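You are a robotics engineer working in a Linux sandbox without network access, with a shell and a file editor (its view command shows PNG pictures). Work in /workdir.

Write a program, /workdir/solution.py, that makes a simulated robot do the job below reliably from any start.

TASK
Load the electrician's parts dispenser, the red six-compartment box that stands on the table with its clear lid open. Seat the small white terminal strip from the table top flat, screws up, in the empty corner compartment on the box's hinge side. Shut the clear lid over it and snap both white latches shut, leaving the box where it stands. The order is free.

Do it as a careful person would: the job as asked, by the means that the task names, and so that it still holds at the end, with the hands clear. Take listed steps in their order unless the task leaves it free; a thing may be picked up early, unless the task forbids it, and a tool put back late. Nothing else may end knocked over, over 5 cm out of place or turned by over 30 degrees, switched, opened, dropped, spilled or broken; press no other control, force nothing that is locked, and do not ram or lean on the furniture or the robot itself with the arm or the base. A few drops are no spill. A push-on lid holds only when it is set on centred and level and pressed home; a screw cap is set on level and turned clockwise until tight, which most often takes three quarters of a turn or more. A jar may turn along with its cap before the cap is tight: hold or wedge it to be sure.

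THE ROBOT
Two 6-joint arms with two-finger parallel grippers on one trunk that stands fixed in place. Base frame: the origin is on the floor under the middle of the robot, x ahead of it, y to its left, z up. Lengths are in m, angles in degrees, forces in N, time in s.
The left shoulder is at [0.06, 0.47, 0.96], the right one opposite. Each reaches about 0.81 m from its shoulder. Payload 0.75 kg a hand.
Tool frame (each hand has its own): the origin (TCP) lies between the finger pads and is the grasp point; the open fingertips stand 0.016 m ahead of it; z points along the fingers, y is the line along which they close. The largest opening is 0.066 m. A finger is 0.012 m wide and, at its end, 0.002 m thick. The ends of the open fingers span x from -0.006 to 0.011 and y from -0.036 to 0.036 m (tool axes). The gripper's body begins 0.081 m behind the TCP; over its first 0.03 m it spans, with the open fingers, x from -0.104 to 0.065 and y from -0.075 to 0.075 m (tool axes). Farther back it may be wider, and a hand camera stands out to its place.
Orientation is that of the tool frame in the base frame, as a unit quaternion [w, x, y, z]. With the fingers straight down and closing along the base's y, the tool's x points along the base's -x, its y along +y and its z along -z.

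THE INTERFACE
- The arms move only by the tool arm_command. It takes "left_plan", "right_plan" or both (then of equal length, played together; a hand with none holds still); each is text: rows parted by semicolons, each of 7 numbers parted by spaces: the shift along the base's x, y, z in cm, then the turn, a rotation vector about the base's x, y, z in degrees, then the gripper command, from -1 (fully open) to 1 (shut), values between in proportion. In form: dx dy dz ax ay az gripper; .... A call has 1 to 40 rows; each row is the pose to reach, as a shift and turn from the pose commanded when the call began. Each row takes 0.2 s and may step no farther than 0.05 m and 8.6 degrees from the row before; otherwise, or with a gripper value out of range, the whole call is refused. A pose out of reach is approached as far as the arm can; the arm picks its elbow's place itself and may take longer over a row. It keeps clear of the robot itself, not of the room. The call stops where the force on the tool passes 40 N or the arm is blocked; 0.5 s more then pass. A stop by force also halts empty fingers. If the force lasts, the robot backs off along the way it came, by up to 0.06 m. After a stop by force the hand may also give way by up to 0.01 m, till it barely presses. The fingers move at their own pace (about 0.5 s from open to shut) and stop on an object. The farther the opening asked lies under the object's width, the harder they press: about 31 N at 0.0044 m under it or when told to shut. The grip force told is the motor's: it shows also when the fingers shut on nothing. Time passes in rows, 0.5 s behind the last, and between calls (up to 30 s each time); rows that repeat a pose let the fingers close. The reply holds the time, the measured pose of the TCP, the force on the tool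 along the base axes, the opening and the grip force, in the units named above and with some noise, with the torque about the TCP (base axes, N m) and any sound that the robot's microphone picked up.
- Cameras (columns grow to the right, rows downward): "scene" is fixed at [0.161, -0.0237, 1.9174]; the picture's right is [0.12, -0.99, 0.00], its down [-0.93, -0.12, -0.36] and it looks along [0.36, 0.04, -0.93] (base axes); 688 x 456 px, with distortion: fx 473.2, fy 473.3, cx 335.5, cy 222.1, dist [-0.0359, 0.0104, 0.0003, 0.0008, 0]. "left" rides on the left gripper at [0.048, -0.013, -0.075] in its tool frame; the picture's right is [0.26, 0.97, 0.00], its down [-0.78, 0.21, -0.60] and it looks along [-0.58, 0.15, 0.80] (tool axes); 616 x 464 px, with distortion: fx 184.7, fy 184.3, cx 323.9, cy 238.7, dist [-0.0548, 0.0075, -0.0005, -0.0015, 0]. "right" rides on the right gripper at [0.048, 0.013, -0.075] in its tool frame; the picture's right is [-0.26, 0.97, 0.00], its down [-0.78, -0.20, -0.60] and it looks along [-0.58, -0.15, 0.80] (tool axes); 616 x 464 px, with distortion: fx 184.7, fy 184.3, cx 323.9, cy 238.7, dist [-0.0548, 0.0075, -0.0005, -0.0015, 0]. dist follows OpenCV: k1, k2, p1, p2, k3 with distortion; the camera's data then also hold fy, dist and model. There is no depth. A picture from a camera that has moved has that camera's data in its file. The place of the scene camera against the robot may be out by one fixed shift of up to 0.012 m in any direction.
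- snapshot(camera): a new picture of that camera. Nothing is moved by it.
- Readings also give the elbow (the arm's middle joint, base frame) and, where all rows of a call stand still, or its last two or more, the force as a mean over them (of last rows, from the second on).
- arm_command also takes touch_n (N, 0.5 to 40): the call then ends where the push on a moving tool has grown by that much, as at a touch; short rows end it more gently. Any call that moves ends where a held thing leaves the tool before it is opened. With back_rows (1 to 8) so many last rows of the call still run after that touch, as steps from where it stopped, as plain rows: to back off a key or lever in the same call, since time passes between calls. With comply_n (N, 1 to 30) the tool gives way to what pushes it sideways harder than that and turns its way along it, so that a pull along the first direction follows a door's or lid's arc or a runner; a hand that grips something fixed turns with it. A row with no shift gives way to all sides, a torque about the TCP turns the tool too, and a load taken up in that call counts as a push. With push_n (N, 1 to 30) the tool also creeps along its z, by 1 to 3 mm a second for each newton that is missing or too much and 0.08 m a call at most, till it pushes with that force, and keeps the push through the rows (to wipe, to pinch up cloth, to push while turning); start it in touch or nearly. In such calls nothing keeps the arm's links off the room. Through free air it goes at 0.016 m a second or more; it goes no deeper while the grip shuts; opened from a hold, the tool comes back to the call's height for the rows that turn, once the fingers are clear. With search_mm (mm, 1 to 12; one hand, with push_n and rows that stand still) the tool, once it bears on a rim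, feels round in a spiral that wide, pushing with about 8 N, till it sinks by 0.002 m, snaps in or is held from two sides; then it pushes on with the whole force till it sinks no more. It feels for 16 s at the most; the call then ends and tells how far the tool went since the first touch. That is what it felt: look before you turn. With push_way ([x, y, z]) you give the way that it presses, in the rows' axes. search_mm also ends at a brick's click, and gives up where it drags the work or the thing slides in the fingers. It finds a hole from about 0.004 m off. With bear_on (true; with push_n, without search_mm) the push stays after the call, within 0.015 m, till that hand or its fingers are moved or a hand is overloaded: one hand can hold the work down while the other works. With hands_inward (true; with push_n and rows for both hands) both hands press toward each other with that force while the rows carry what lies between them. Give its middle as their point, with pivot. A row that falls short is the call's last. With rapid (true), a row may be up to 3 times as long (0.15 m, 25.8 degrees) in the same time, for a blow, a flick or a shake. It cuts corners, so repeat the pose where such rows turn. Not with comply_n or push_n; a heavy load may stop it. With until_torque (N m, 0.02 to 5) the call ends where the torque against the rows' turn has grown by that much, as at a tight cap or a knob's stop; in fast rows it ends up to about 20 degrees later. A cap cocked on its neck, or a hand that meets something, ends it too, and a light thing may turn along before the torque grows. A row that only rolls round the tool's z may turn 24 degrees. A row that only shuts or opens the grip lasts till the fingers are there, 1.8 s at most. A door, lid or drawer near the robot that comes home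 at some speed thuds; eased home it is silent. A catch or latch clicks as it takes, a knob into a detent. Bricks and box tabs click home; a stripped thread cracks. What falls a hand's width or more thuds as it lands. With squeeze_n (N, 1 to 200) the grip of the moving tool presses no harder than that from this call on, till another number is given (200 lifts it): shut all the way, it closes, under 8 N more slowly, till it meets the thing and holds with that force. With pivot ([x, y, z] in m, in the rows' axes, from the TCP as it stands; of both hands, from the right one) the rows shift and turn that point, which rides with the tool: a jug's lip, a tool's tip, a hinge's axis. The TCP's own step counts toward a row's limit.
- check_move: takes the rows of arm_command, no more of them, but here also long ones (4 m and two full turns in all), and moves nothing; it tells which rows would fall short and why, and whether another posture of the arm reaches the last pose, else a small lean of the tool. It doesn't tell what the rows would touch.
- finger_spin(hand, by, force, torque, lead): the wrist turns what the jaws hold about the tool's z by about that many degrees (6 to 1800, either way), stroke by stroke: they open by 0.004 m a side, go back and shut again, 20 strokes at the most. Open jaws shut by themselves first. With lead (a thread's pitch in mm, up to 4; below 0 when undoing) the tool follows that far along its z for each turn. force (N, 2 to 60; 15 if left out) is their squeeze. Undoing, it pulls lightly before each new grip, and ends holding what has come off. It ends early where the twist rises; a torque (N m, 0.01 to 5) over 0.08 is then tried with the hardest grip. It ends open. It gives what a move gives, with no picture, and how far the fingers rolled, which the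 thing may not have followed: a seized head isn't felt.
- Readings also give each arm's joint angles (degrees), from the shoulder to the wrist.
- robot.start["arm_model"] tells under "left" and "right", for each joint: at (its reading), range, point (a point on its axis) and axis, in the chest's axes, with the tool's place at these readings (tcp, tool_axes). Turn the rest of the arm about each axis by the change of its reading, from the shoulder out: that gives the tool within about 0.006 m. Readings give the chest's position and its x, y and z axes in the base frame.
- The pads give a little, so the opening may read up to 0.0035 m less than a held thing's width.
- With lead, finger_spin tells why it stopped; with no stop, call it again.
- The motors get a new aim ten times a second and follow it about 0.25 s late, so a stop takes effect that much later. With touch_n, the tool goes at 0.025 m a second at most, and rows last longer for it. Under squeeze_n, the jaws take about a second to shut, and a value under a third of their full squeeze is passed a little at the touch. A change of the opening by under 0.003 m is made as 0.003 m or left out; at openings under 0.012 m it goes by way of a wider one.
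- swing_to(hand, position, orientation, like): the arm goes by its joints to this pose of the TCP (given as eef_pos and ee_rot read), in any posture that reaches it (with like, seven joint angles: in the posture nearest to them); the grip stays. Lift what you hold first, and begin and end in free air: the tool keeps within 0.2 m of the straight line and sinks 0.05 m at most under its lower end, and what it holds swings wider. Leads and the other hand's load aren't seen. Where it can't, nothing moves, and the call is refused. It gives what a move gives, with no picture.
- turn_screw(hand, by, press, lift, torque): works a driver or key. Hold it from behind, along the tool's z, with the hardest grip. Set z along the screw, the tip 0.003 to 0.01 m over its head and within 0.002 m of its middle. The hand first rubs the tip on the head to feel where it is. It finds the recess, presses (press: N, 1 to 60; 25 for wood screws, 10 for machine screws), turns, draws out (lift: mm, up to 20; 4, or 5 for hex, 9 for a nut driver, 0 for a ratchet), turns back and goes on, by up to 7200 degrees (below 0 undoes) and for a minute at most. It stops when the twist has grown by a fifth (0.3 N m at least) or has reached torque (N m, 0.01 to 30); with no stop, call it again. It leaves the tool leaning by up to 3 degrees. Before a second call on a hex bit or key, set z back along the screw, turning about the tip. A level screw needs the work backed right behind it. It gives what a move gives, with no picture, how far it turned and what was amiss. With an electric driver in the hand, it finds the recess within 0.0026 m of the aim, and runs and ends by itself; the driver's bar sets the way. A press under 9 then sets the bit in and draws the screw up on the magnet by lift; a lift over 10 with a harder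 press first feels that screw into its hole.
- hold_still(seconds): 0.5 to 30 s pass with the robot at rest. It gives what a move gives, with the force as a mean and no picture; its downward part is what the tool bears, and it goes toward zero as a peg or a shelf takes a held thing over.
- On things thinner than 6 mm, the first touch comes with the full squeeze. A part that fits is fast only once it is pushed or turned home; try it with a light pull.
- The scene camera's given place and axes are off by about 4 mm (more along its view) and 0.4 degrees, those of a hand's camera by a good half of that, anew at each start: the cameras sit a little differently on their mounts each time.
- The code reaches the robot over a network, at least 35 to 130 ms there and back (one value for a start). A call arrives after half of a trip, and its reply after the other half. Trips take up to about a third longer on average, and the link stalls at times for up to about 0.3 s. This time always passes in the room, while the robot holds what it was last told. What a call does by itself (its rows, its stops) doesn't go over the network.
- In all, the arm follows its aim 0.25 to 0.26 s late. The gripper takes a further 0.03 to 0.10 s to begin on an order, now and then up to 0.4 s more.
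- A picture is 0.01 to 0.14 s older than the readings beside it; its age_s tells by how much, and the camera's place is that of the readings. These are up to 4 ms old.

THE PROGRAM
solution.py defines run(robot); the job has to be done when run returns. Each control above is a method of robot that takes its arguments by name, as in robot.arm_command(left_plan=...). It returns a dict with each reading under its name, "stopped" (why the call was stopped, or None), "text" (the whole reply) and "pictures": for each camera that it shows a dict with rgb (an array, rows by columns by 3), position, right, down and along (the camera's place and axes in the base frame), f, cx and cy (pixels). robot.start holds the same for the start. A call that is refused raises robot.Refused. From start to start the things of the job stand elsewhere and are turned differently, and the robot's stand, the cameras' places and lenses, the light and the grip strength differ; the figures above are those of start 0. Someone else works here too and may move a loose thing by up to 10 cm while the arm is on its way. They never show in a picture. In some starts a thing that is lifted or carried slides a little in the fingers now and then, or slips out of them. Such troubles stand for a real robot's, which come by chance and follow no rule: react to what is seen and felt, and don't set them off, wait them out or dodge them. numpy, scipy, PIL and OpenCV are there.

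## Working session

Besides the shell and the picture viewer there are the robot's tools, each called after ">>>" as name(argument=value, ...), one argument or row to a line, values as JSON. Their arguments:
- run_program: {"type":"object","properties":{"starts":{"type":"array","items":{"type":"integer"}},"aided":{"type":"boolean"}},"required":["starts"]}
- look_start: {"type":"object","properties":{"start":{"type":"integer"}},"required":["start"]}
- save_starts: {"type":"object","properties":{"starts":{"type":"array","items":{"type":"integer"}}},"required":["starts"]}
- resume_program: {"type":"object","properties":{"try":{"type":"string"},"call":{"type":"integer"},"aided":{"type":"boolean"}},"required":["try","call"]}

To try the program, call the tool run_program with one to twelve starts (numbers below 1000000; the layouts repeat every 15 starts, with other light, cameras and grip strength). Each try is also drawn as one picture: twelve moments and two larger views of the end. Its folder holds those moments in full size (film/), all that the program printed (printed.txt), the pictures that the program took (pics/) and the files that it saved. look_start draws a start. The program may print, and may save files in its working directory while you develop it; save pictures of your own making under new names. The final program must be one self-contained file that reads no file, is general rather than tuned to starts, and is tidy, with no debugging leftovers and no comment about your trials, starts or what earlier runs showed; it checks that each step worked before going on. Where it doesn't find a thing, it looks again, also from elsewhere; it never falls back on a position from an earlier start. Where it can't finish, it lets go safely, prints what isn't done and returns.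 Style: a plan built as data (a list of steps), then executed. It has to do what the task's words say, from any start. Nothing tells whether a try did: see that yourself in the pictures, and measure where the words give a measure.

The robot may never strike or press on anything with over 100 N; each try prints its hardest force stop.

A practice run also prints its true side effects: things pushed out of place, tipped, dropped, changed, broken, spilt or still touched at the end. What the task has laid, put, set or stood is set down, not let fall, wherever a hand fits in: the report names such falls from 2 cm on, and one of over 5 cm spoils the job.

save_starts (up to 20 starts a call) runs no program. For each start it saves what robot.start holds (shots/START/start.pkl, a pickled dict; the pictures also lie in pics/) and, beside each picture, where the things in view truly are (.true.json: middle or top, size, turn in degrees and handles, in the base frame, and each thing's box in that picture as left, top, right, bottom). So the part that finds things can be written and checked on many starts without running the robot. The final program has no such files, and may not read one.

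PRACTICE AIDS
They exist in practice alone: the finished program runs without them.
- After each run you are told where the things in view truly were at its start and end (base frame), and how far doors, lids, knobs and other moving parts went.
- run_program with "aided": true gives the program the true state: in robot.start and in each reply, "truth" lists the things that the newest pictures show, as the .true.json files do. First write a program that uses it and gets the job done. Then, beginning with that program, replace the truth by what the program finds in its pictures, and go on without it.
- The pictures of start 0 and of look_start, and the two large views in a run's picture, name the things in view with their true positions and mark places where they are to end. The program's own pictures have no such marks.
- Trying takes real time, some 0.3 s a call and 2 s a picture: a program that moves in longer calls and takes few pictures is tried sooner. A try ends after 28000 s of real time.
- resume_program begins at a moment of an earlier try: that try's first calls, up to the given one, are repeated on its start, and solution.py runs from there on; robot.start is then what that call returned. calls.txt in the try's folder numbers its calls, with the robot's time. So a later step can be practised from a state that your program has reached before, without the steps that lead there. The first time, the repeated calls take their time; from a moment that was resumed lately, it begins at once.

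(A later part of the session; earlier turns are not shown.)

View /tmp/m.png

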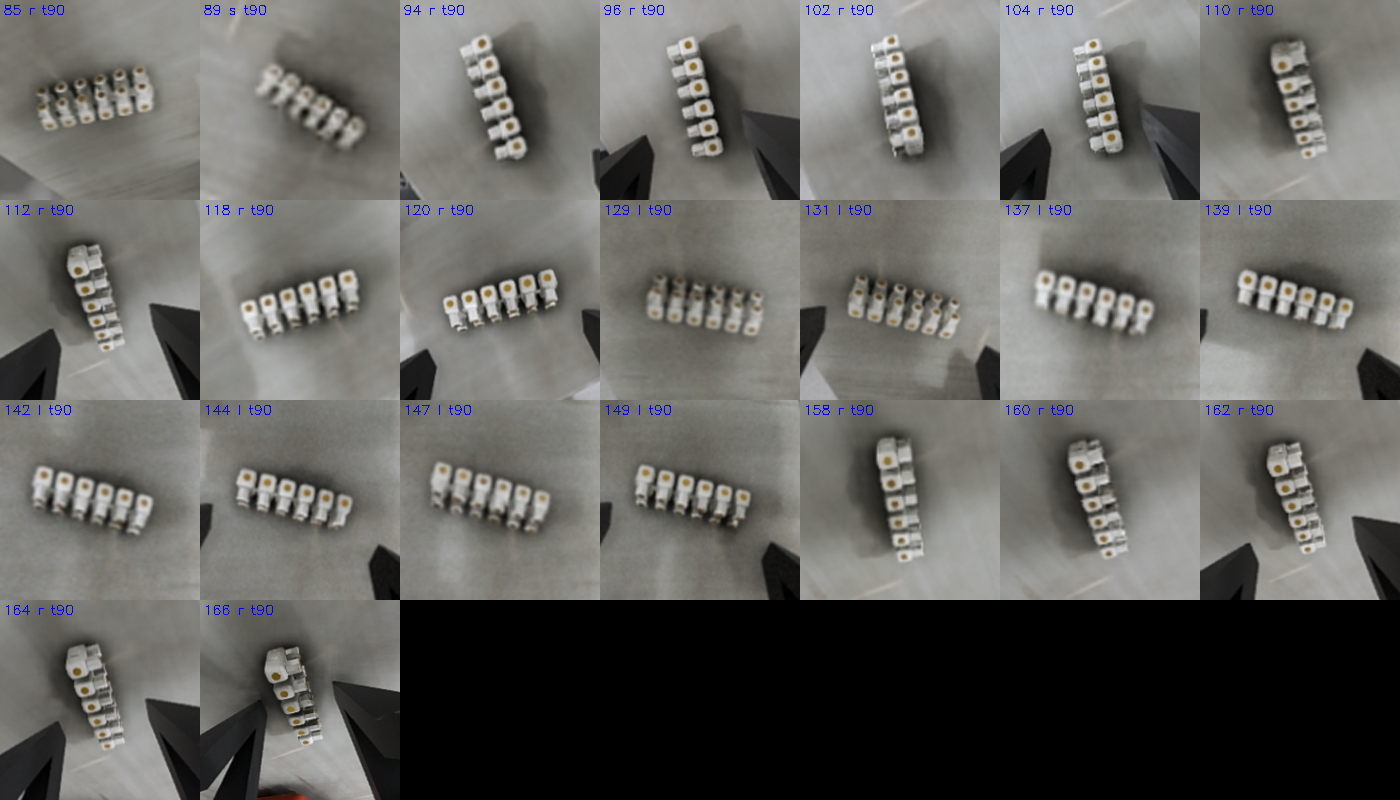

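```bash
cd /workdir; ls; ls dev src runs | head -150; wc -l src/*
```

```text
crop.py
dev
mont.py
pics
runs
shots
solution.py
src
start0
summ.py
dev:
an1.py
an10.py
an11.py
an12.py
an13.py
an2.py
an3.py
an4.py
an5.py
an6.py
an7.py
an8.py
an9.py
base.py
boxfit.py
build.sh
ctl.py
e1.py
e10.py
e11.py
e2.py
e3.py
e4.py
e5.py
e6.py
e7.py
e8.py
e9.py
ed.py
fing.py
lat.py
lay.py
mk.sh
mkset.py
moved.py
mv.py
noscene.py
pics.py
pm.py
rel.py
src_021
src_024
src_027
src_029
sum.py
t1.py
t10.py
t11.py
t12.py
t13.py
t14.py
t15.py
t16.py
t17.py
t18.py
t19.py
t2.py
t20.py
t21.py
t22.py
t23.py
t24.py
t25.py
t26.py
t27.py
t28.py
t29.py
t3.py
t30.py
t31.py
t32.py
t33.py
t34.py
t35.py
t36.py
t37.py
t38.py
t39.py
t4.py
t40.py
t41.py
t42.py
t43.py
t44.py
t5.py
t6.py
t7.py
t8.py
t9.py
tip.py
tr.sh
tv.py
vis.py
wrap.py

runs:
002_start0
003_start0
004_start0
005_start0
006_start0
007_start0
008_start0
009_start0
010_start0
011_start0
012_start0
013_start0
016_start1
017_start1
018_start1
019_start1
019_start2
020_start2
020_start3
020_start4
020_start5
021_start2
021_start3
021_start6
021_start7
021_start8
022_start0
022_start10
022_start4
022_start8
022_start9
023_start0
023_start11
023_start12
023_start9
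024_start100
024_start101
024_start102
024_start103
024_start104
024_start105
024_start106
024_start107
024_start13
024_start14
025_start108
025_start109
025_start110
026_start109
026_start110
026_start112
027_start111
027_start113
  137 src/p1_head.py
  421 src/p2_vision.py
  182 src/p3_arm.py
  173 src/p4_grasp.py
  462 src/p5_job.py
 1375 total
```

```bash
cd /workdir; cat src/p1_head.py; cat dev/build.sh; cat dev/wrap.py
```

```text
"""Load the parts dispenser: seat the terminal strip, shut the lid and snap both latches.

The scene camera tells roughly where things are. Every contact is then aimed with a hand
camera, from the posture in which it is made, because the arms' readings are only approximate.
Lengths are in m, angles in degrees, forces in N.
"""
import itertools
from collections import namedtuple
from contextlib import suppress

import cv2
import numpy as np
from scipy.ndimage import gaussian_filter, map_coordinates
from scipy.optimize import least_squares
from scipy.spatial.transform import Rotation

# The box. Origin in the middle of the rim, x toward the hinge, z up.
BOX_X, BOX_Y, BOX_HEIGHT = .07, .1, .04
WALL, DIVIDER, DIVIDER_Y = .0027, .0013, .0326
CELL_X, CELL_Y, CELL_HALF, FLOOR = .0343, .0656, .032, -.038
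HINGE, LID_LENGTH = np.array([.071, 0, .0015]), .145
LATCH_X, LATCH_Y, LATCH_Z, LATCH_LENGTH = -.0705, .062, -.018, .027

# The strip. Origin in the middle of its screw heads, x along it, z up.
STRIP_LENGTH, STRIP_WIDTH, STRIP_HEIGHT = .06, .018, .015
PITCH = .01
SCREWS = PITCH * np.array([[i - 2.5, j - .5, 0] for i in range(6) for j in range(2)])

# The gripper, in the tool frame.
FULL_OPENING = .066
TIP = np.array([.0024, 0, .016])
TIP_CORNER = np.array([-.0022, 0, .016])

UP = np.array([0., 0., 1.])


class Trouble(Exception):
    """A step did not work; it may be tried again."""


class Stopped(Trouble):
    """The robot ended a move early. Near full stretch the joints' friction alone can bring that about."""


# ---------------------------------------------------------------- geometry

def norm(v):
    return float(np.linalg.norm(v))


def unit(v):
    return np.asarray(v, float) / norm(v)


def turn(vector):
    return Rotation.from_rotvec(np.radians(vector)).as_matrix()


def turn_of(R):
    return np.degrees(Rotation.from_matrix(R).as_rotvec())


def about(axis, angle):
    """Rotation about the x, y or z axis."""
    i, j = {'x': (1, 2), 'y': (2, 0), 'z': (0, 1)}[axis]
    R = np.eye(3)
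    R[i, i] = R[j, j] = np.cos(np.radians(angle))
    R[j, i] = np.sin(np.radians(angle))
    R[i, j] = -R[j, i]
    return R


def heading(v):
    return float(np.degrees(np.arctan2(v[1], v[0])))


def wrap(angle):
    return (angle + 180) % 360 - 180


def angle_between(a, b):
    return float(np.degrees(np.arccos(np.clip(unit(a) @ unit(b), -1, 1))))


def corner(a, b, c):
    """The angle of a triangle between its sides a and b."""
    return float(np.degrees(np.arccos(np.clip((a * a + b * b - c * c) / (2 * a * b), -1, 1))))


def leaning(azimuth, tilt):
    """Tool orientation with the fingertips leaning toward an azimuth and the camera ahead."""
    return about('z', azimuth) @ about('y', -tilt) @ about('x', 180)


class Pose:
    def __init__(self, p=(0, 0, 0), R=np.eye(3)):
        self.p, self.R = np.array(p, float), R

    def __matmul__(self, other):
        if isinstance(other, Pose):
            return Pose(self @ other.p, self.R @ other.R)
        return self.p + np.asarray(other, float) @ self.R.T

    def inverse(self):
        return Pose(-self.p @ self.R, self.R.T)

    def shifted(self, shift):
        return Pose(self.p + shift, self.R)

    def backed(self, distance):
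        return self.shifted(-distance * self.R[:, 2])

    def levelled(self):
        return Pose(self.p, about('z', heading(self.R[:, 0])))

    def nudged(self, change):
        return Pose(self.p + change[:3], turn(change[3:]) @ self.R)

    def change_to(self, other):
        return np.r_[other.p - self.p, turn_of(other.R @ self.R.T)]

    def steps_to(self, other, step, turn_step):
        change = self.change_to(other)
        count = int(max(norm(change[:3]) / step, norm(change[3:]) / turn_step)) + 1
        return [self.nudged(change * k / count) for k in range(1, count + 1)]


def route(corners, step):
    """Poses in short steps along straight ways through some poses."""
    return corners[:1] + [pose for a, b in zip(corners, corners[1:]) for pose in a.steps_to(b, step, 5)]


def tool_at(point, R, part=TIP):
    """The tool pose that brings a part of the gripper to a point."""
    return Pose(point - R @ part, R)


#!/bin/bash
cat /workdir/src/p*.py > /workdir/solution.py
[ "$1" = final ] || cat /workdir/dev/wrap.py "$@" >> /workdir/solution.py
python3 -c "import ast;ast.parse(open('/workdir/solution.py').read())"


# ======== development wrapper
import pickle, time, traceback, sys
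np.set_printoptions(precision=4, suppress=True, linewidth=200)
LOG = []; TRUTH = {}; JOB = []
_TRACE = open('trace.txt', 'w'); _print = print
def _log(*a): _print(*a, file=_TRACE, flush=True)
def print(*a): _log('>>>>', *a); _print(*a)
def _where():
    return '>'.join([f.name for f in traceback.extract_stack() if f.filename == __file__ and f.name not in ('run', 'call', '_where', 'w', '<lambda>', '<genexpr>', 'play', '<module>', 'attempt')][-4:])
def _truth():
    T = TRUTH; out = ''
    try:
        l, r, lid = (T['wiring compartment box ' + n] for n in ('left latch', 'right latch', 'lid'))
        Y = unit(np.array(l['pivot']) - r['pivot']); m = (np.array(l['pivot']) + r['pivot']) / 2; d = np.array(lid['pivot']) - m
        X = unit(d - Y * (d @ Y)); R = np.c_[X, Y, np.cross(X, Y)] @ about('y', 7.9); B = Pose(m + R @ [.0695, 0, .018], R)
        out += f" | box {B.p.round(3)} {turn_of(R).round(1)} ang {lid['now']},{l['now']},{r['now']}"
        s = T['terminal strip']; out += f" strip {np.array(s['centre'])} inbox {((B.inverse() @ s['centre']) * 1000).round()} y{s['yaw']} t{s['tilt']}"
    except KeyError: pass
    return out
class Proxy:
    def __init__(s, robot): s.r = robot; s.start = robot.start; s.n = 0; s.last = ''; s.note(robot.start)
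    def note(s, rep):
        for x in rep.get('truth') or []: TRUTH[x['name']] = x
    def __getattr__(s, name):
        f = getattr(s.r, name)
        if not callable(f) or name == 'Refused': return f
        def call(**kw):
            rep = f(**kw); s.n += 1; s.note(rep); d = dict(rep); d['kw'] = kw; d['n'] = s.n
            if JOB: d['job'] = {k: (v.p, v.R) for k, v in vars(JOB[0]).items() if isinstance(v, Pose)}; d['mounts'] = {a.side: [a.mount] for a in (JOB[0].left, JOB[0].right)}
            LOG.append((_where(), d))
            if name != 'snapshot':
                h = kw.get('hand') or [k for k in kw if k.endswith('_plan')][0][:-5]; t = _truth()
                _log(s.n, _where(), h[0], rep['time_s'], np.array(rep[h + '_eef_pos']), 'w', rep[h + '_gripper_width'], rep[h + '_gripper_force'], 'Fz', rep[h + '_contact_force'][2], rep['stopped'] or '', rep.get('heard') or '', t if t != s.last else ''); s.last = t
            return rep
        return call
def _p(x): return (x.p, x.R) if isinstance(x, Pose) else x if isinstance(x, (int, float, range)) or (isinstance(x, tuple) and isinstance(x[0], int)) else None
def _spy(name, show):
    f = globals()[name]
    def w(*a, **k):
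        t = time.process_time(); r = f(*a, **k); LOG and LOG[-1][1].setdefault('calls', []).append((name, [_p(x) for x in a[1:]], _p(r))); _log('     ', name, str(show(r, *a)).replace('array', '').replace(' ', ''), '%.1fs' % (time.process_time() - t)); return r
    globals()[name] = w
def _d(a, b): return None if b is None else ((a.change_to(b) * [1e3, 1e3, 1e3, 1, 1, 1]).round(1))
_spy('track_box', lambda r, v, g: r and (_d(g, r), np.array(refine_box(v, r, (2,))[1:]), turn_of(r.R).round(1)))
_spy('track_strip', lambda r, v, g, *a: r and (_d(g, r), refine_strip(v, brass(v), r)[1].sum(), 'inbox', ((JOB[0].box.inverse() @ r @ STRIP_MIDDLE) * 1000).round(1)))
_spy('measure_mount', lambda r, *a: None if r is None else (r * 1000).round(1))
_spy('seatings', lambda r, *a: [(x[0], round(x[1], 1)) for x in r])
_spy('staging_move', lambda r, *a: r and (r[0].arm.side, r[0].side, round(angle_between(r[0].tool.R[:, 2], -UP)), r[0].tool.p, r[1][-1].p, round(heading(r[1][-1].R[:, 0]))))
_spy('contents', lambda r, *a: round(r, 1))
_follow = Arm.follow
def w(s, path, *a, **k):
    _follow(s, path, *a, **k); _log('         miss', _d(path[-1], s.pose), 'q', s.joints(s.pose).round())
Arm.follow = w
_init = Job.__init__
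def w(s, robot): _init(s, robot); JOB.append(s)
Job.__init__ = w
_run = run
def run(robot):
    try: _run(Proxy(robot))
    except Exception: print(traceback.format_exc()[-700:])
    finally: pickle.dump(LOG, open('log.pkl', 'wb'))
```

```bash
cd /workdir; cat src/p2_vision.py
```

```text
# ---------------------------------------------------------------- pictures

Fit = namedtuple('Fit', 'pose agreeing missing')


class View:
    """A picture, balanced for brightness and colour cast, with its camera."""

    def __init__(self, picture):
        rgb = np.asarray(picture['rgb'], np.float32)
        light = rgb.mean(2)
        grey = (np.ptp(rgb, axis=2) < .4 * light) & (light > np.percentile(light, 55))
        self.rgb = rgb * (165 / np.median(rgb[grey], axis=0))
        self.red, self.green, self.blue = (self.rgb[..., k].copy() for k in range(3))
        self.size = np.array(light.shape[::-1])
        axes = np.array([picture['right'], picture['down'], picture['along']], float).T
        left, _, right = np.linalg.svd(axes)
        self.camera = Pose(picture['position'], left @ right)
        self.focal = np.array([picture['f'], picture.get('fy', picture['f'])], float)
        self.centre = np.array([picture['cx'], picture['cy']], float)
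        self.distortion = np.array(picture.get('dist', np.zeros(5)), float)

    def project(self, points):
        local = self.camera.inverse() @ points
        x, y = (np.clip(local[..., k] / np.maximum(local[..., 2], 1e-3), -3, 3) for k in (0, 1))
        k1, k2, p1, p2, k3 = self.distortion
        r = x * x + y * y
        scale = 1 + r * (k1 + r * (k2 + r * k3))
        return self.centre + self.focal * np.stack(
            [x * scale + 2 * p1 * x * y + p2 * (r + 2 * x * x),
             y * scale + 2 * p2 * x * y + p1 * (r + 2 * y * y)], -1)

    def rays(self, pixels):
        ideal = (np.asarray(pixels, float).reshape(-1, 1, 2) - self.centre) / self.focal
        flat = cv2.undistortPoints(ideal, np.eye(3), self.distortion).reshape(-1, 2)
        return np.c_[flat, np.ones(len(flat))] @ self.camera.R.T

    def shows(self, pixels):
        return ((pixels > 4) & (pixels < self.size - 5)).all(-1)

    def at(self, image, points):
        return sample(image, self.project(points))

    def on_finger(self, pixels):
        red = sample(self.red, pixels)
        return (red < 90) & (red - sample(self.green, pixels) < 12)

    def normals(self, points, along, outward):
        """Pixels of edge points, and the edges' outward normals in the picture."""
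        pixels = self.project(points)
        normals = (self.project(points + along * 1e-3) - pixels) @ [[0, -1], [1, 0]]
        normals /= np.linalg.norm(normals, axis=1, keepdims=True) + 1e-9
        side = ((self.project(points + outward * 1e-3) - pixels) * normals).sum(1)
        return pixels, normals * np.sign(side)[:, None]


def sample(image, pixels):
    return map_coordinates(image, [pixels[..., 1], pixels[..., 0]], order=1, mode='nearest')


def peak_offsets(profiles, index):
    """Where each profile's peak lies between its samples."""
    rows, index = np.arange(len(index)), np.clip(index, 1, profiles.shape[1] - 2)
    a, b, c = (profiles[rows, index + k] for k in (-1, 0, 1))
    return index + np.clip((a - c) / (2 * (a - 2 * b + c) - 1e-9), -1, 1)


def solve_pose(pose, residuals, noise, prior, spread):
    """One robust Gauss-Newton step toward small residuals, held near a prior pose."""
    steps = np.repeat([1e-4, .05], 3)
    start = residuals(pose)
    slopes = np.stack([(residuals(pose.nudged(e * steps)) - start) / (e @ steps) for e in np.eye(6)], 1)
    pull, offset, change = np.diag(np.asarray(spread, float) ** -2), prior.change_to(pose), np.zeros(6)
    for _ in range(6):
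        weights = 1 / (noise ** 2 + (start + slopes @ change) ** 2) / 4
        change = -np.linalg.solve(slopes.T @ (slopes * weights[:, None]) + pull,
                                  slopes.T @ (weights * start) + pull @ offset)
    return pose.nudged(change)


# ---------------------------------------------------------------- the hand camera's mount

def finger_outline():
    """Points on the outline of the open fingers, the edges' directions and ways out of the finger."""
    edges, half = [], FULL_OPENING / 2
    for s in (-1, 1):
        edges += [([x, s * half, TIP[2]], [1, 0, 0], [0, 0, 1]) for x in np.linspace(0, .005, 6)]
        for start, along, outward in (([-.0022, s * half, TIP[2]], [-.366, s * .102, -1], [-1, 0, 0]),
                                      ([.007, s * (half + .0042), TIP[2]], [.21, s * .4, -1], [1, 0, 0])):
            edges += [(start + d * np.array(along), along, outward) for d in np.linspace(.003, .022, 10)]
    return (np.array(column, float) for column in zip(*edges))


def measure_mount(view, tool):
    """How far the camera sits from its given place (tool frame), told by the open fingers; or None."""
    points, along, _ = finger_outline()
    inside = np.c_[np.full(len(points), TIP[0]), np.sign(points[:, 1]) * .034, np.full(len(points), .004)]
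    points, light = tool @ points, view.rgb.mean(2)
    pixels, normals = view.normals(points, along @ tool.R.T, points - tool @ inside)
    across, deep = np.arange(-.008, .0081, .001), np.arange(-.014, .0141, .002)
    shifts = np.array(list(itertools.product(across, across, deep))) @ view.camera.R.T
    trials = view.project(points - shifts[:, None])
    contrast = sample(light, trials + 2.5 * normals) - sample(light, trials - 2.5 * normals)
    shift = shifts[np.clip(contrast, -20, 60).sum(1).argmax()]
    for reach in (3, 2, 2):
        pixels, span = view.project(points - shift), np.arange(-reach - 1.5, reach + 1.51, .25)
        profiles = sample(light, pixels[:, None] + normals[:, None] * span[:, None])
        rises = gaussian_filter(profiles[:, 8:] - profiles[:, :-8], (0, 2))
        found = pixels + normals * (span[4] + .25 * peak_offsets(rises, rises.argmax(1)))[:, None]
        clear = rises.max(1) > 8
        if clear.sum() < 35:
            return None
        fit = least_squares(lambda mm: ((view.project(points - mm / 1e3) - found) * normals).sum(1)[clear],
                            shift * 1e3, loss='cauchy', f_scale=.4)
        shift = fit.x / 1e3
    return shift @ tool.R if (abs(fit.fun) < .5).sum() >= 42 else None


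# ---------------------------------------------------------------- finding the box

RIM, FOOT, INNER = range(3)


def box_edges():
    """Points on the box's edges, with their outward normals and kinds."""
    edges = []

    def add(start, end, normal, kind):
        count = int(norm(np.subtract(end, start)) / .003) + 1
        edges.extend((point, normal, kind) for point in np.linspace(start, end, count))

    x, y = BOX_X - .007, BOX_Y - .007
    add([BOX_X, -.038, 0], [BOX_X, .038, 0], [1, 0, 0], RIM)
    add([-BOX_X, -y, 0], [-BOX_X, y, 0], [-1, 0, 0], RIM)
    for s in (-1, 1):
        add([BOX_X, s * .082, 0], [BOX_X, s * y, 0], [1, 0, 0], RIM)
        add([-x, s * BOX_Y, 0], [x, s * BOX_Y, 0], [0, s, 0], RIM)
        foot_x, foot_y = s * (BOX_X - .0008), s * (BOX_Y - .0008)
        add([foot_x, -y, -BOX_HEIGHT], [foot_x, y, -BOX_HEIGHT], [s, 0, 0], FOOT)
        add([-x, foot_y, -BOX_HEIGHT], [x, foot_y, -BOX_HEIGHT], [0, s, 0], FOOT)
        for a, b in ((-y, -DIVIDER_Y - .005), (-DIVIDER_Y + .005, DIVIDER_Y - .005), (DIVIDER_Y + .005, y)):
            add([s * DIVIDER, a, -.0005], [s * DIVIDER, b, -.0005], [s, 0, 0], INNER)
            add([s * (BOX_X - WALL), a, 0], [s * (BOX_X - WALL), b, 0], [-s, 0, 0], INNER)
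        for a, b in ((-x, -.005), (.005, x)):
            for line in (s * DIVIDER - DIVIDER_Y, s * DIVIDER + DIVIDER_Y):
                add([a, line, -.0005], [b, line, -.0005], [0, s, 0], INNER)
            add([a, s * (BOX_Y - WALL), 0], [b, s * (BOX_Y - WALL), 0], [0, -s, 0], INNER)
    return [np.array(column, float) for column in zip(*edges)]


BOX_EDGES = box_edges()


def visible_edges(view, box):
    """The edge points that stand out against something else as seen from this camera."""
    points, outward, kinds = BOX_EDGES
    sight = box.inverse() @ view.camera.p - points
    facing = (sight * outward).sum(1) / np.linalg.norm(sight, axis=1)
    pixels, normals = view.normals(box @ points, np.cross(UP, outward) @ box.R.T, outward @ box.R.T)
    keep = np.where(kinds == FOOT, facing > .03, facing < 0) & view.shows(pixels)
    keep &= (box @ points - view.camera.p) @ view.camera.R[:, 2] > .02
    return points[keep], kinds[keep], pixels[keep], normals[keep]


def match_edges(view, kinds, pixels, normals, reach):
    """Seek, across each edge, the place where the red falls off."""
    span = np.arange(-reach - 2, reach + 2.01, .5)
    across = pixels[:, None] + normals[:, None] * span[:, None]
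    red, green = sample(view.red, across), sample(view.green, across)
    excess = red - green
    redness = excess / (red + green + 10)
    inside, outside, fall = redness[:, 1:-7], redness[:, 8:], excess[:, 3:-5] - excess[:, 5:-3]
    outline = (outside < .55 * inside) & (outside < .2) & (green[:, 8:] > 45)
    merit = fall * (inside > .12) * np.where(kinds[:, None] == INNER, outside > .08, outline)
    best = (np.minimum(merit, 30 + .1 * merit) * (1 - .3 * abs(span[4:-4]) / reach)).argmax(1)
    found = pixels + normals * (span[4] + .5 * peak_offsets(fall, best))[:, None]
    return found, merit[np.arange(len(best)), best] > 5


def refine_box(view, guess, reaches):
    """The box pose that fits the picture's edges; how many edge points agree, and how many are missing."""
    box = guess
    for reach in reaches:
        points, kinds, pixels, normals = visible_edges(view, box)
        found, good = match_edges(view, kinds, pixels, normals, reach)
        if good.sum() < 20:
            return Fit(guess, 0, len(good))

        def residuals(pose):
            return ((view.project(pose @ points[good]) - found[good]) * normals[good]).sum(1)

        box = solve_pose(box, residuals, .25 * reach, guess, [.03] * 3 + [6] * 3)
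    agree = good & (abs(((view.project(box @ points) - found) * normals).sum(1)) < 1)
    return Fit(box, agree.sum(), (~agree & ~view.on_finger(pixels)).sum())


def best_box(fits, needed):
    """The pose of the best fit that has enough agreeing points and stands about level; or None."""
    fits = [fit for fit in fits
            if fit.agreeing >= max(needed, fit.missing) and angle_between(fit.pose.R[:, 2], UP) < 17]
    return max(fits, key=lambda fit: fit.agreeing - fit.missing / 2).pose if fits else None


def track_box(view, guess):
    """The box near where it is expected, or None."""
    _, _, pixels, normals = visible_edges(view, guess)
    if len(pixels) < 40:
        return None
    down, right = np.gradient(gaussian_filter(np.clip(view.red - view.green, 0, 110), 2))
    shifts = np.array(list(itertools.product(np.arange(-60., 61, 3), repeat=2)))
    trials = pixels + shifts[:, None]
    scores = -(sample(right, trials) * normals[:, 0] + sample(down, trials) * normals[:, 1]).sum(1)
    guesses = [guess]
    for _ in range(4):
        shift = shifts[scores.argmax()]
        scores[np.linalg.norm(shifts - shift, axis=1) < 10] = -np.inf
        expected, seen = view.rays([pixels.mean(0), pixels.mean(0) + shift])
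        swivel = turn(unit(np.cross(expected, seen) + 1e-12) * angle_between(expected, seen))
        guesses.append(Pose(view.camera.p, swivel) @ guess.shifted(-view.camera.p))
    fits = [refine_box(view, pose, (14, 10, 7, 5, 3, 3, 2, 2)) for pose in guesses]
    fits.append(refine_box(view, guess, (5, 3, 2, 2)))
    return best_box([fit for fit in fits if norm(fit.pose.p - guess.p) < .03 or fit.agreeing > 60 + fit.missing], 45)


def hinge_side_merit(view, box):
    """High where the red hinge lugs lie on the +x side and the white latches on the -x side."""
    ys = [s * LATCH_Y + d for s in (-1, 1) for d in (-.008, 0, .008)]
    lugs = view.at(view.red - view.green, box @ [[BOX_X + .004, y, 0] for y in ys]).mean()
    plates = max(view.at(view.blue, box @ [latch_point(y, angle, -.004) for y in ys]).mean()
                 for angle in (0, 20, 45))
    return lugs + plates


def search_box(view):
    """The box anywhere in a picture taken from above, or None."""
    excess = view.red - view.green - np.maximum(view.green - view.blue, 0)
    mask = (gaussian_filter(excess, 1) > 6 + .07 * (view.red + view.green)).astype(np.uint8)
    mask = cv2.morphologyEx(mask, cv2.MORPH_CLOSE, np.ones((7, 7)))
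    blobs = cv2.findContours(mask, cv2.RETR_EXTERNAL, cv2.CHAIN_APPROX_SIMPLE)[0]
    fits = []
    for blob in sorted(blobs, key=cv2.contourArea)[-4:]:
        rays = view.rays(cv2.convexHull(blob))
        if cv2.contourArea(blob) < 600 or rays[:, 2].max() > -.1:
            continue
        middle, sides, angle = cv2.minAreaRect((rays[:, :2] / -rays[:, 2:]).astype(np.float32))
        yaw = angle + (90 if sides[0] > sides[1] else 0)
        for length, flip in itertools.product((1, 1.05, 1.1), (0, 180)):
            drop = 2 * BOX_Y * length / max(sides)
            guess = Pose(view.camera.p + drop * np.r_[middle, -1], about('z', yaw + flip))
            fits.append(refine_box(view, guess, (9, 7, 5, 4, 3, 2, 2)))
    box = best_box(fits, 120)
    if box is None:
        return None
    box = max((box, box @ Pose(R=about('z', 180))), key=lambda pose: hinge_side_merit(view, pose))
    tilted = [box @ Pose(R=turn([x, y, 0])) for x, y in ((0, 0), (8, 0), (-8, 0), (0, 12), (0, -12))]
    return best_box([refine_box(view, pose, (3, 2, 2, 2)) for pose in tilted], 120)


def latch_point(y, angle, inward):
    """A point on the top of a latch's plate, in the box frame."""
    return np.array([LATCH_X, y, LATCH_Z]) + about('y', -angle) @ [inward, 0, LATCH_LENGTH]


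def contents(view, box, side):
    """How much of something other than red plastic shows in a corner on the hinge side."""
    span = np.linspace(-.024, .024, 25)
    floor = [[CELL_X + x, side * CELL_Y + y, FLOOR + .005] for x in span for y in span]
    return np.percentile(view.at(view.green - .4 * view.red, box @ floor), 98)


def lid_is_shut(view, box):
    """Whether the lid's haze covers the box, so that no deep red shows."""
    points = box @ list(itertools.product(np.linspace(-.06, .06, 25), np.linspace(-.09, .09, 37), [0]))
    return np.percentile(view.at(view.green / (view.red + 10), points[view.shows(view.project(points))]), 10) > .35


def latch_is_over(view, box, side):
    """Whether a latch's white plate covers the red rim."""
    points = [[[x, side * LATCH_Y + y, .009] for x in np.linspace(-.073, -.064, 10)] for y in (-.006, 0, .006)]
    redness = view.at((view.red - view.green) / (view.red + view.green + 10), box @ points)
    return np.median(redness.max(1)) < .1


# ---------------------------------------------------------------- finding the strip

GRID = .0015


def spots(image):
    """What stands out at the scale of a screw, in a top view."""
    return cv2.GaussianBlur(image, (0, 0), .0016 / GRID) - cv2.GaussianBlur(image, (0, 0), .004 / GRID)


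def screw_pattern():
    x, y = np.meshgrid(np.arange(-22, 23) * GRID, np.arange(-8, 9) * GRID)
    return sum(np.exp(-((x - a) / .0035) ** 2 - ((y - b) / .0042) ** 2) for a, b, _ in SCREWS)


def body_pattern(eye, roll):
    """How white a top view from this eye is, with the strip rolled so far that its screws turn toward +y."""
    x, y = np.meshgrid(np.arange(-73, 74) * GRID / 3, np.arange(-46, 47) * GRID / 3)
    top, depths = np.stack([x, y, 0 * x], -1)[:, :, None], np.arange(-.0025, STRIP_HEIGHT, .001)
    middle = (STRIP_WIDTH if roll % 180 else STRIP_HEIGHT) / 2 - STRIP_HEIGHT
    points = (top + (top - eye) / eye[2] * depths[:, None] - middle * UP) @ about('x', -roll) + STRIP_MIDDLE
    x, y, z = abs(points[..., 0] % PITCH - PITCH / 2), abs(points[..., 1]), points[..., 2]
    tower = np.hypot(x, y - PITCH / 2)
    solid = (abs(points - STRIP_MIDDLE) < np.array([STRIP_LENGTH, STRIP_WIDTH, STRIP_HEIGHT]) / 2).all(-1)
    solid &= ((x < .0037) | (y < .002)) & (z < -.006) | (tower < .003)
    metal = (np.hypot(x, z + .0105) < .002) & (y > .007) | (tower < .002) & (z > -.002)
    white = (solid & ~metal) * np.exp(-depths / .025)
    white = np.take_along_axis(white, solid.argmax(-1)[..., None], -1)[..., 0]
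    return cv2.resize(white, None, fx=1 / 3, fy=1 / 3, interpolation=cv2.INTER_AREA)


def brass(view):
    """An image in which the screw heads stand out from near by, and red plastic does not."""
    red, green, blue = np.moveaxis(cv2.GaussianBlur(view.rgb, (0, 0), .8), 2, 0) + 25
    return np.log(np.minimum(red, green) / blue) * np.clip(3 - 1.3 * red / green, 0, 1)


def towers(view):
    """An image in which the white screw towers stand out from afar."""
    return np.log(view.red + view.green + 30) + np.clip(brass(view), 0, .4)


def match_strip(view, image, plane, reach, heights=(0,), yaws=range(0, 180, 5), pattern=screw_pattern()):
    """Scores and poses of a pattern in an image, on or near a plane; the best first."""
    half, pattern, matches = int((reach + .035) / GRID), spots(pattern), []
    pattern = (pattern / norm(pattern)).astype(np.float32)
    span = np.arange(-half, half + 1) * GRID
    for height in heights:
        pixels = view.project(plane @ np.stack(np.meshgrid(span, span, [height]), -1)[:, :, 0])
        top = cv2.remap(image, pixels.astype(np.float32), None, cv2.INTER_LINEAR)
        top = (np.tanh(10 * spots(top)) * view.shows(pixels)).astype(np.float32)
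        for yaw in yaws:
            turned = cv2.warpAffine(top, cv2.getRotationMatrix2D((half, half), yaw, 1), top.shape)
            energy = (cv2.blur(turned * turned, pattern.shape[::-1]) + .01) * pattern.size
            _, score, _, (i, j) = cv2.minMaxLoc(cv2.filter2D(turned, -1, pattern) / np.sqrt(energy))
            matches.append((score, plane @ Pose(R=about('z', yaw)) @ Pose([span[i], span[j], height])))
    return sorted(matches, key=lambda match: -match[0])


def search_strip(view, plane, reach):
    """The strip anywhere on a plane in a picture taken from above, or None."""
    image = towers(view)

    def merit(score, strip):
        on, before, after = (view.at(image, strip @ (SCREWS + [k * PITCH / 2, 0, 0])) for k in (0, -1, 1))
        return score + np.clip(4 * (on - np.maximum(before, after)), -.2, .2).mean()

    best = max(match_strip(view, image, plane, reach), key=lambda match: merit(*match))
    return best[1] if merit(*best) > .7 else None


def standing_out(view, image, strip):
    """How far an image stands out at each screw against the ring around it."""
    around = np.array([about('z', angle)[:, 0] for angle in range(0, 360, 30)])
    near, far = (view.at(image, strip @ (SCREWS[:, None] + radius * around)).mean(1) for radius in (.001, .0045))
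    return near - far


def refine_strip(view, image, guess):
    """The strip pose that fits the screw heads, and which of them agree with it."""
    strip, span = guess, np.arange(-.004, .0041, .0004)
    patch = np.array([[x, y, 0] for x in span for y in span if np.hypot(x, y) < .0041])
    for noise in (.8, .4, .2, .1, .1):
        points = strip @ (SCREWS[:, None] + patch)
        values = view.at(image, points)
        low, high = np.percentile(values, 20, axis=1), values.max(1)
        weights = np.maximum(values - (.6 * low + .4 * high)[:, None], 1e-6)
        found = view.project((points * weights[..., None]).sum(1) / weights.sum(1)[:, None])
        good = (high - low > max(.04, .15 * np.percentile(high - low, 70))) & view.shows(found)
        if good.sum() < 6:
            return guess, good & False

        def residuals(pose):
            return (view.project(pose @ SCREWS[good]) - found[good]).ravel()

        strip = solve_pose(strip, residuals, noise, guess, [.02] * 3 + [6] * 3)
    return strip, good & (np.linalg.norm(view.project(strip @ SCREWS) - found, axis=1) < 1)


def track_strip(view, guess, reach, yaws=range(0, 180, 5), dark=False):
    """The strip, screws up, near where a hand camera expects it; or None."""
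    heads, white = brass(view), towers(view)
    if dark:
        heads = white = heads + np.log(cv2.GaussianBlur(view.green, (0, 0), 1) + 20)

    def evidence(fit):
        contrasts = (standing_out(view, image, fit[0]) for image in (heads, white))
        return fit[1].sum() + sum(np.clip(c / max(.6 * np.median(c), .02), 0, 1).sum() for c in contrasts)

    def best(poses):
        return max((refine_strip(view, heads, pose) for pose in poses), key=evidence)

    heights = np.arange(-.024, .025, .008)
    rough = match_strip(view, white, guess, reach, heights, yaws)[:4]
    fine = match_strip(view, heads, rough[0][1], .005, heights, (-5, 0, 5))[:4]
    strip, _ = best([guess] + [pose for _, pose in rough + fine])
    strip, agreeing = best(strip @ Pose([k * PITCH, 0, 0]) for k in (0, -1, 1, -2, 2))
    if agreeing.sum() < 8:
        return None
    return strip if strip.R[:, 0] @ guess.R[:, 0] > 0 else strip @ Pose(R=about('z', 180))


def track_fallen_strip(view, guess, reach, yaws):
    """The strip on its side or its head near where a hand camera expects it: pose and roll; or None, 0."""
    image, heights, fits = np.log(view.blue + 25), np.arange(-.024, .025, .008), []
    rough = match_strip(view, towers(view), guess, reach, heights, yaws)[0][1]
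    for roll, flip in ((0, 0), (90, 0), (90, 180), (180, 0)):
        strip = rough @ Pose(R=about('z', flip))
        for share in (.7, .25, .1):
            pattern = body_pattern(strip.inverse() @ view.camera.p, roll)
            score, strip = match_strip(view, image, strip, .035 * share, share * heights,
                                       share * np.arange(-10, 11, 5), pattern)[0]
        fits.append((score, strip, roll))
    SHOW.append([round(f[0],2) for f in fits])
    score, strip, roll = max(fits, key=lambda fit: fit[0])
    return (strip, roll) if roll and score > .5 else (None, 0)

SHOW=[]
```

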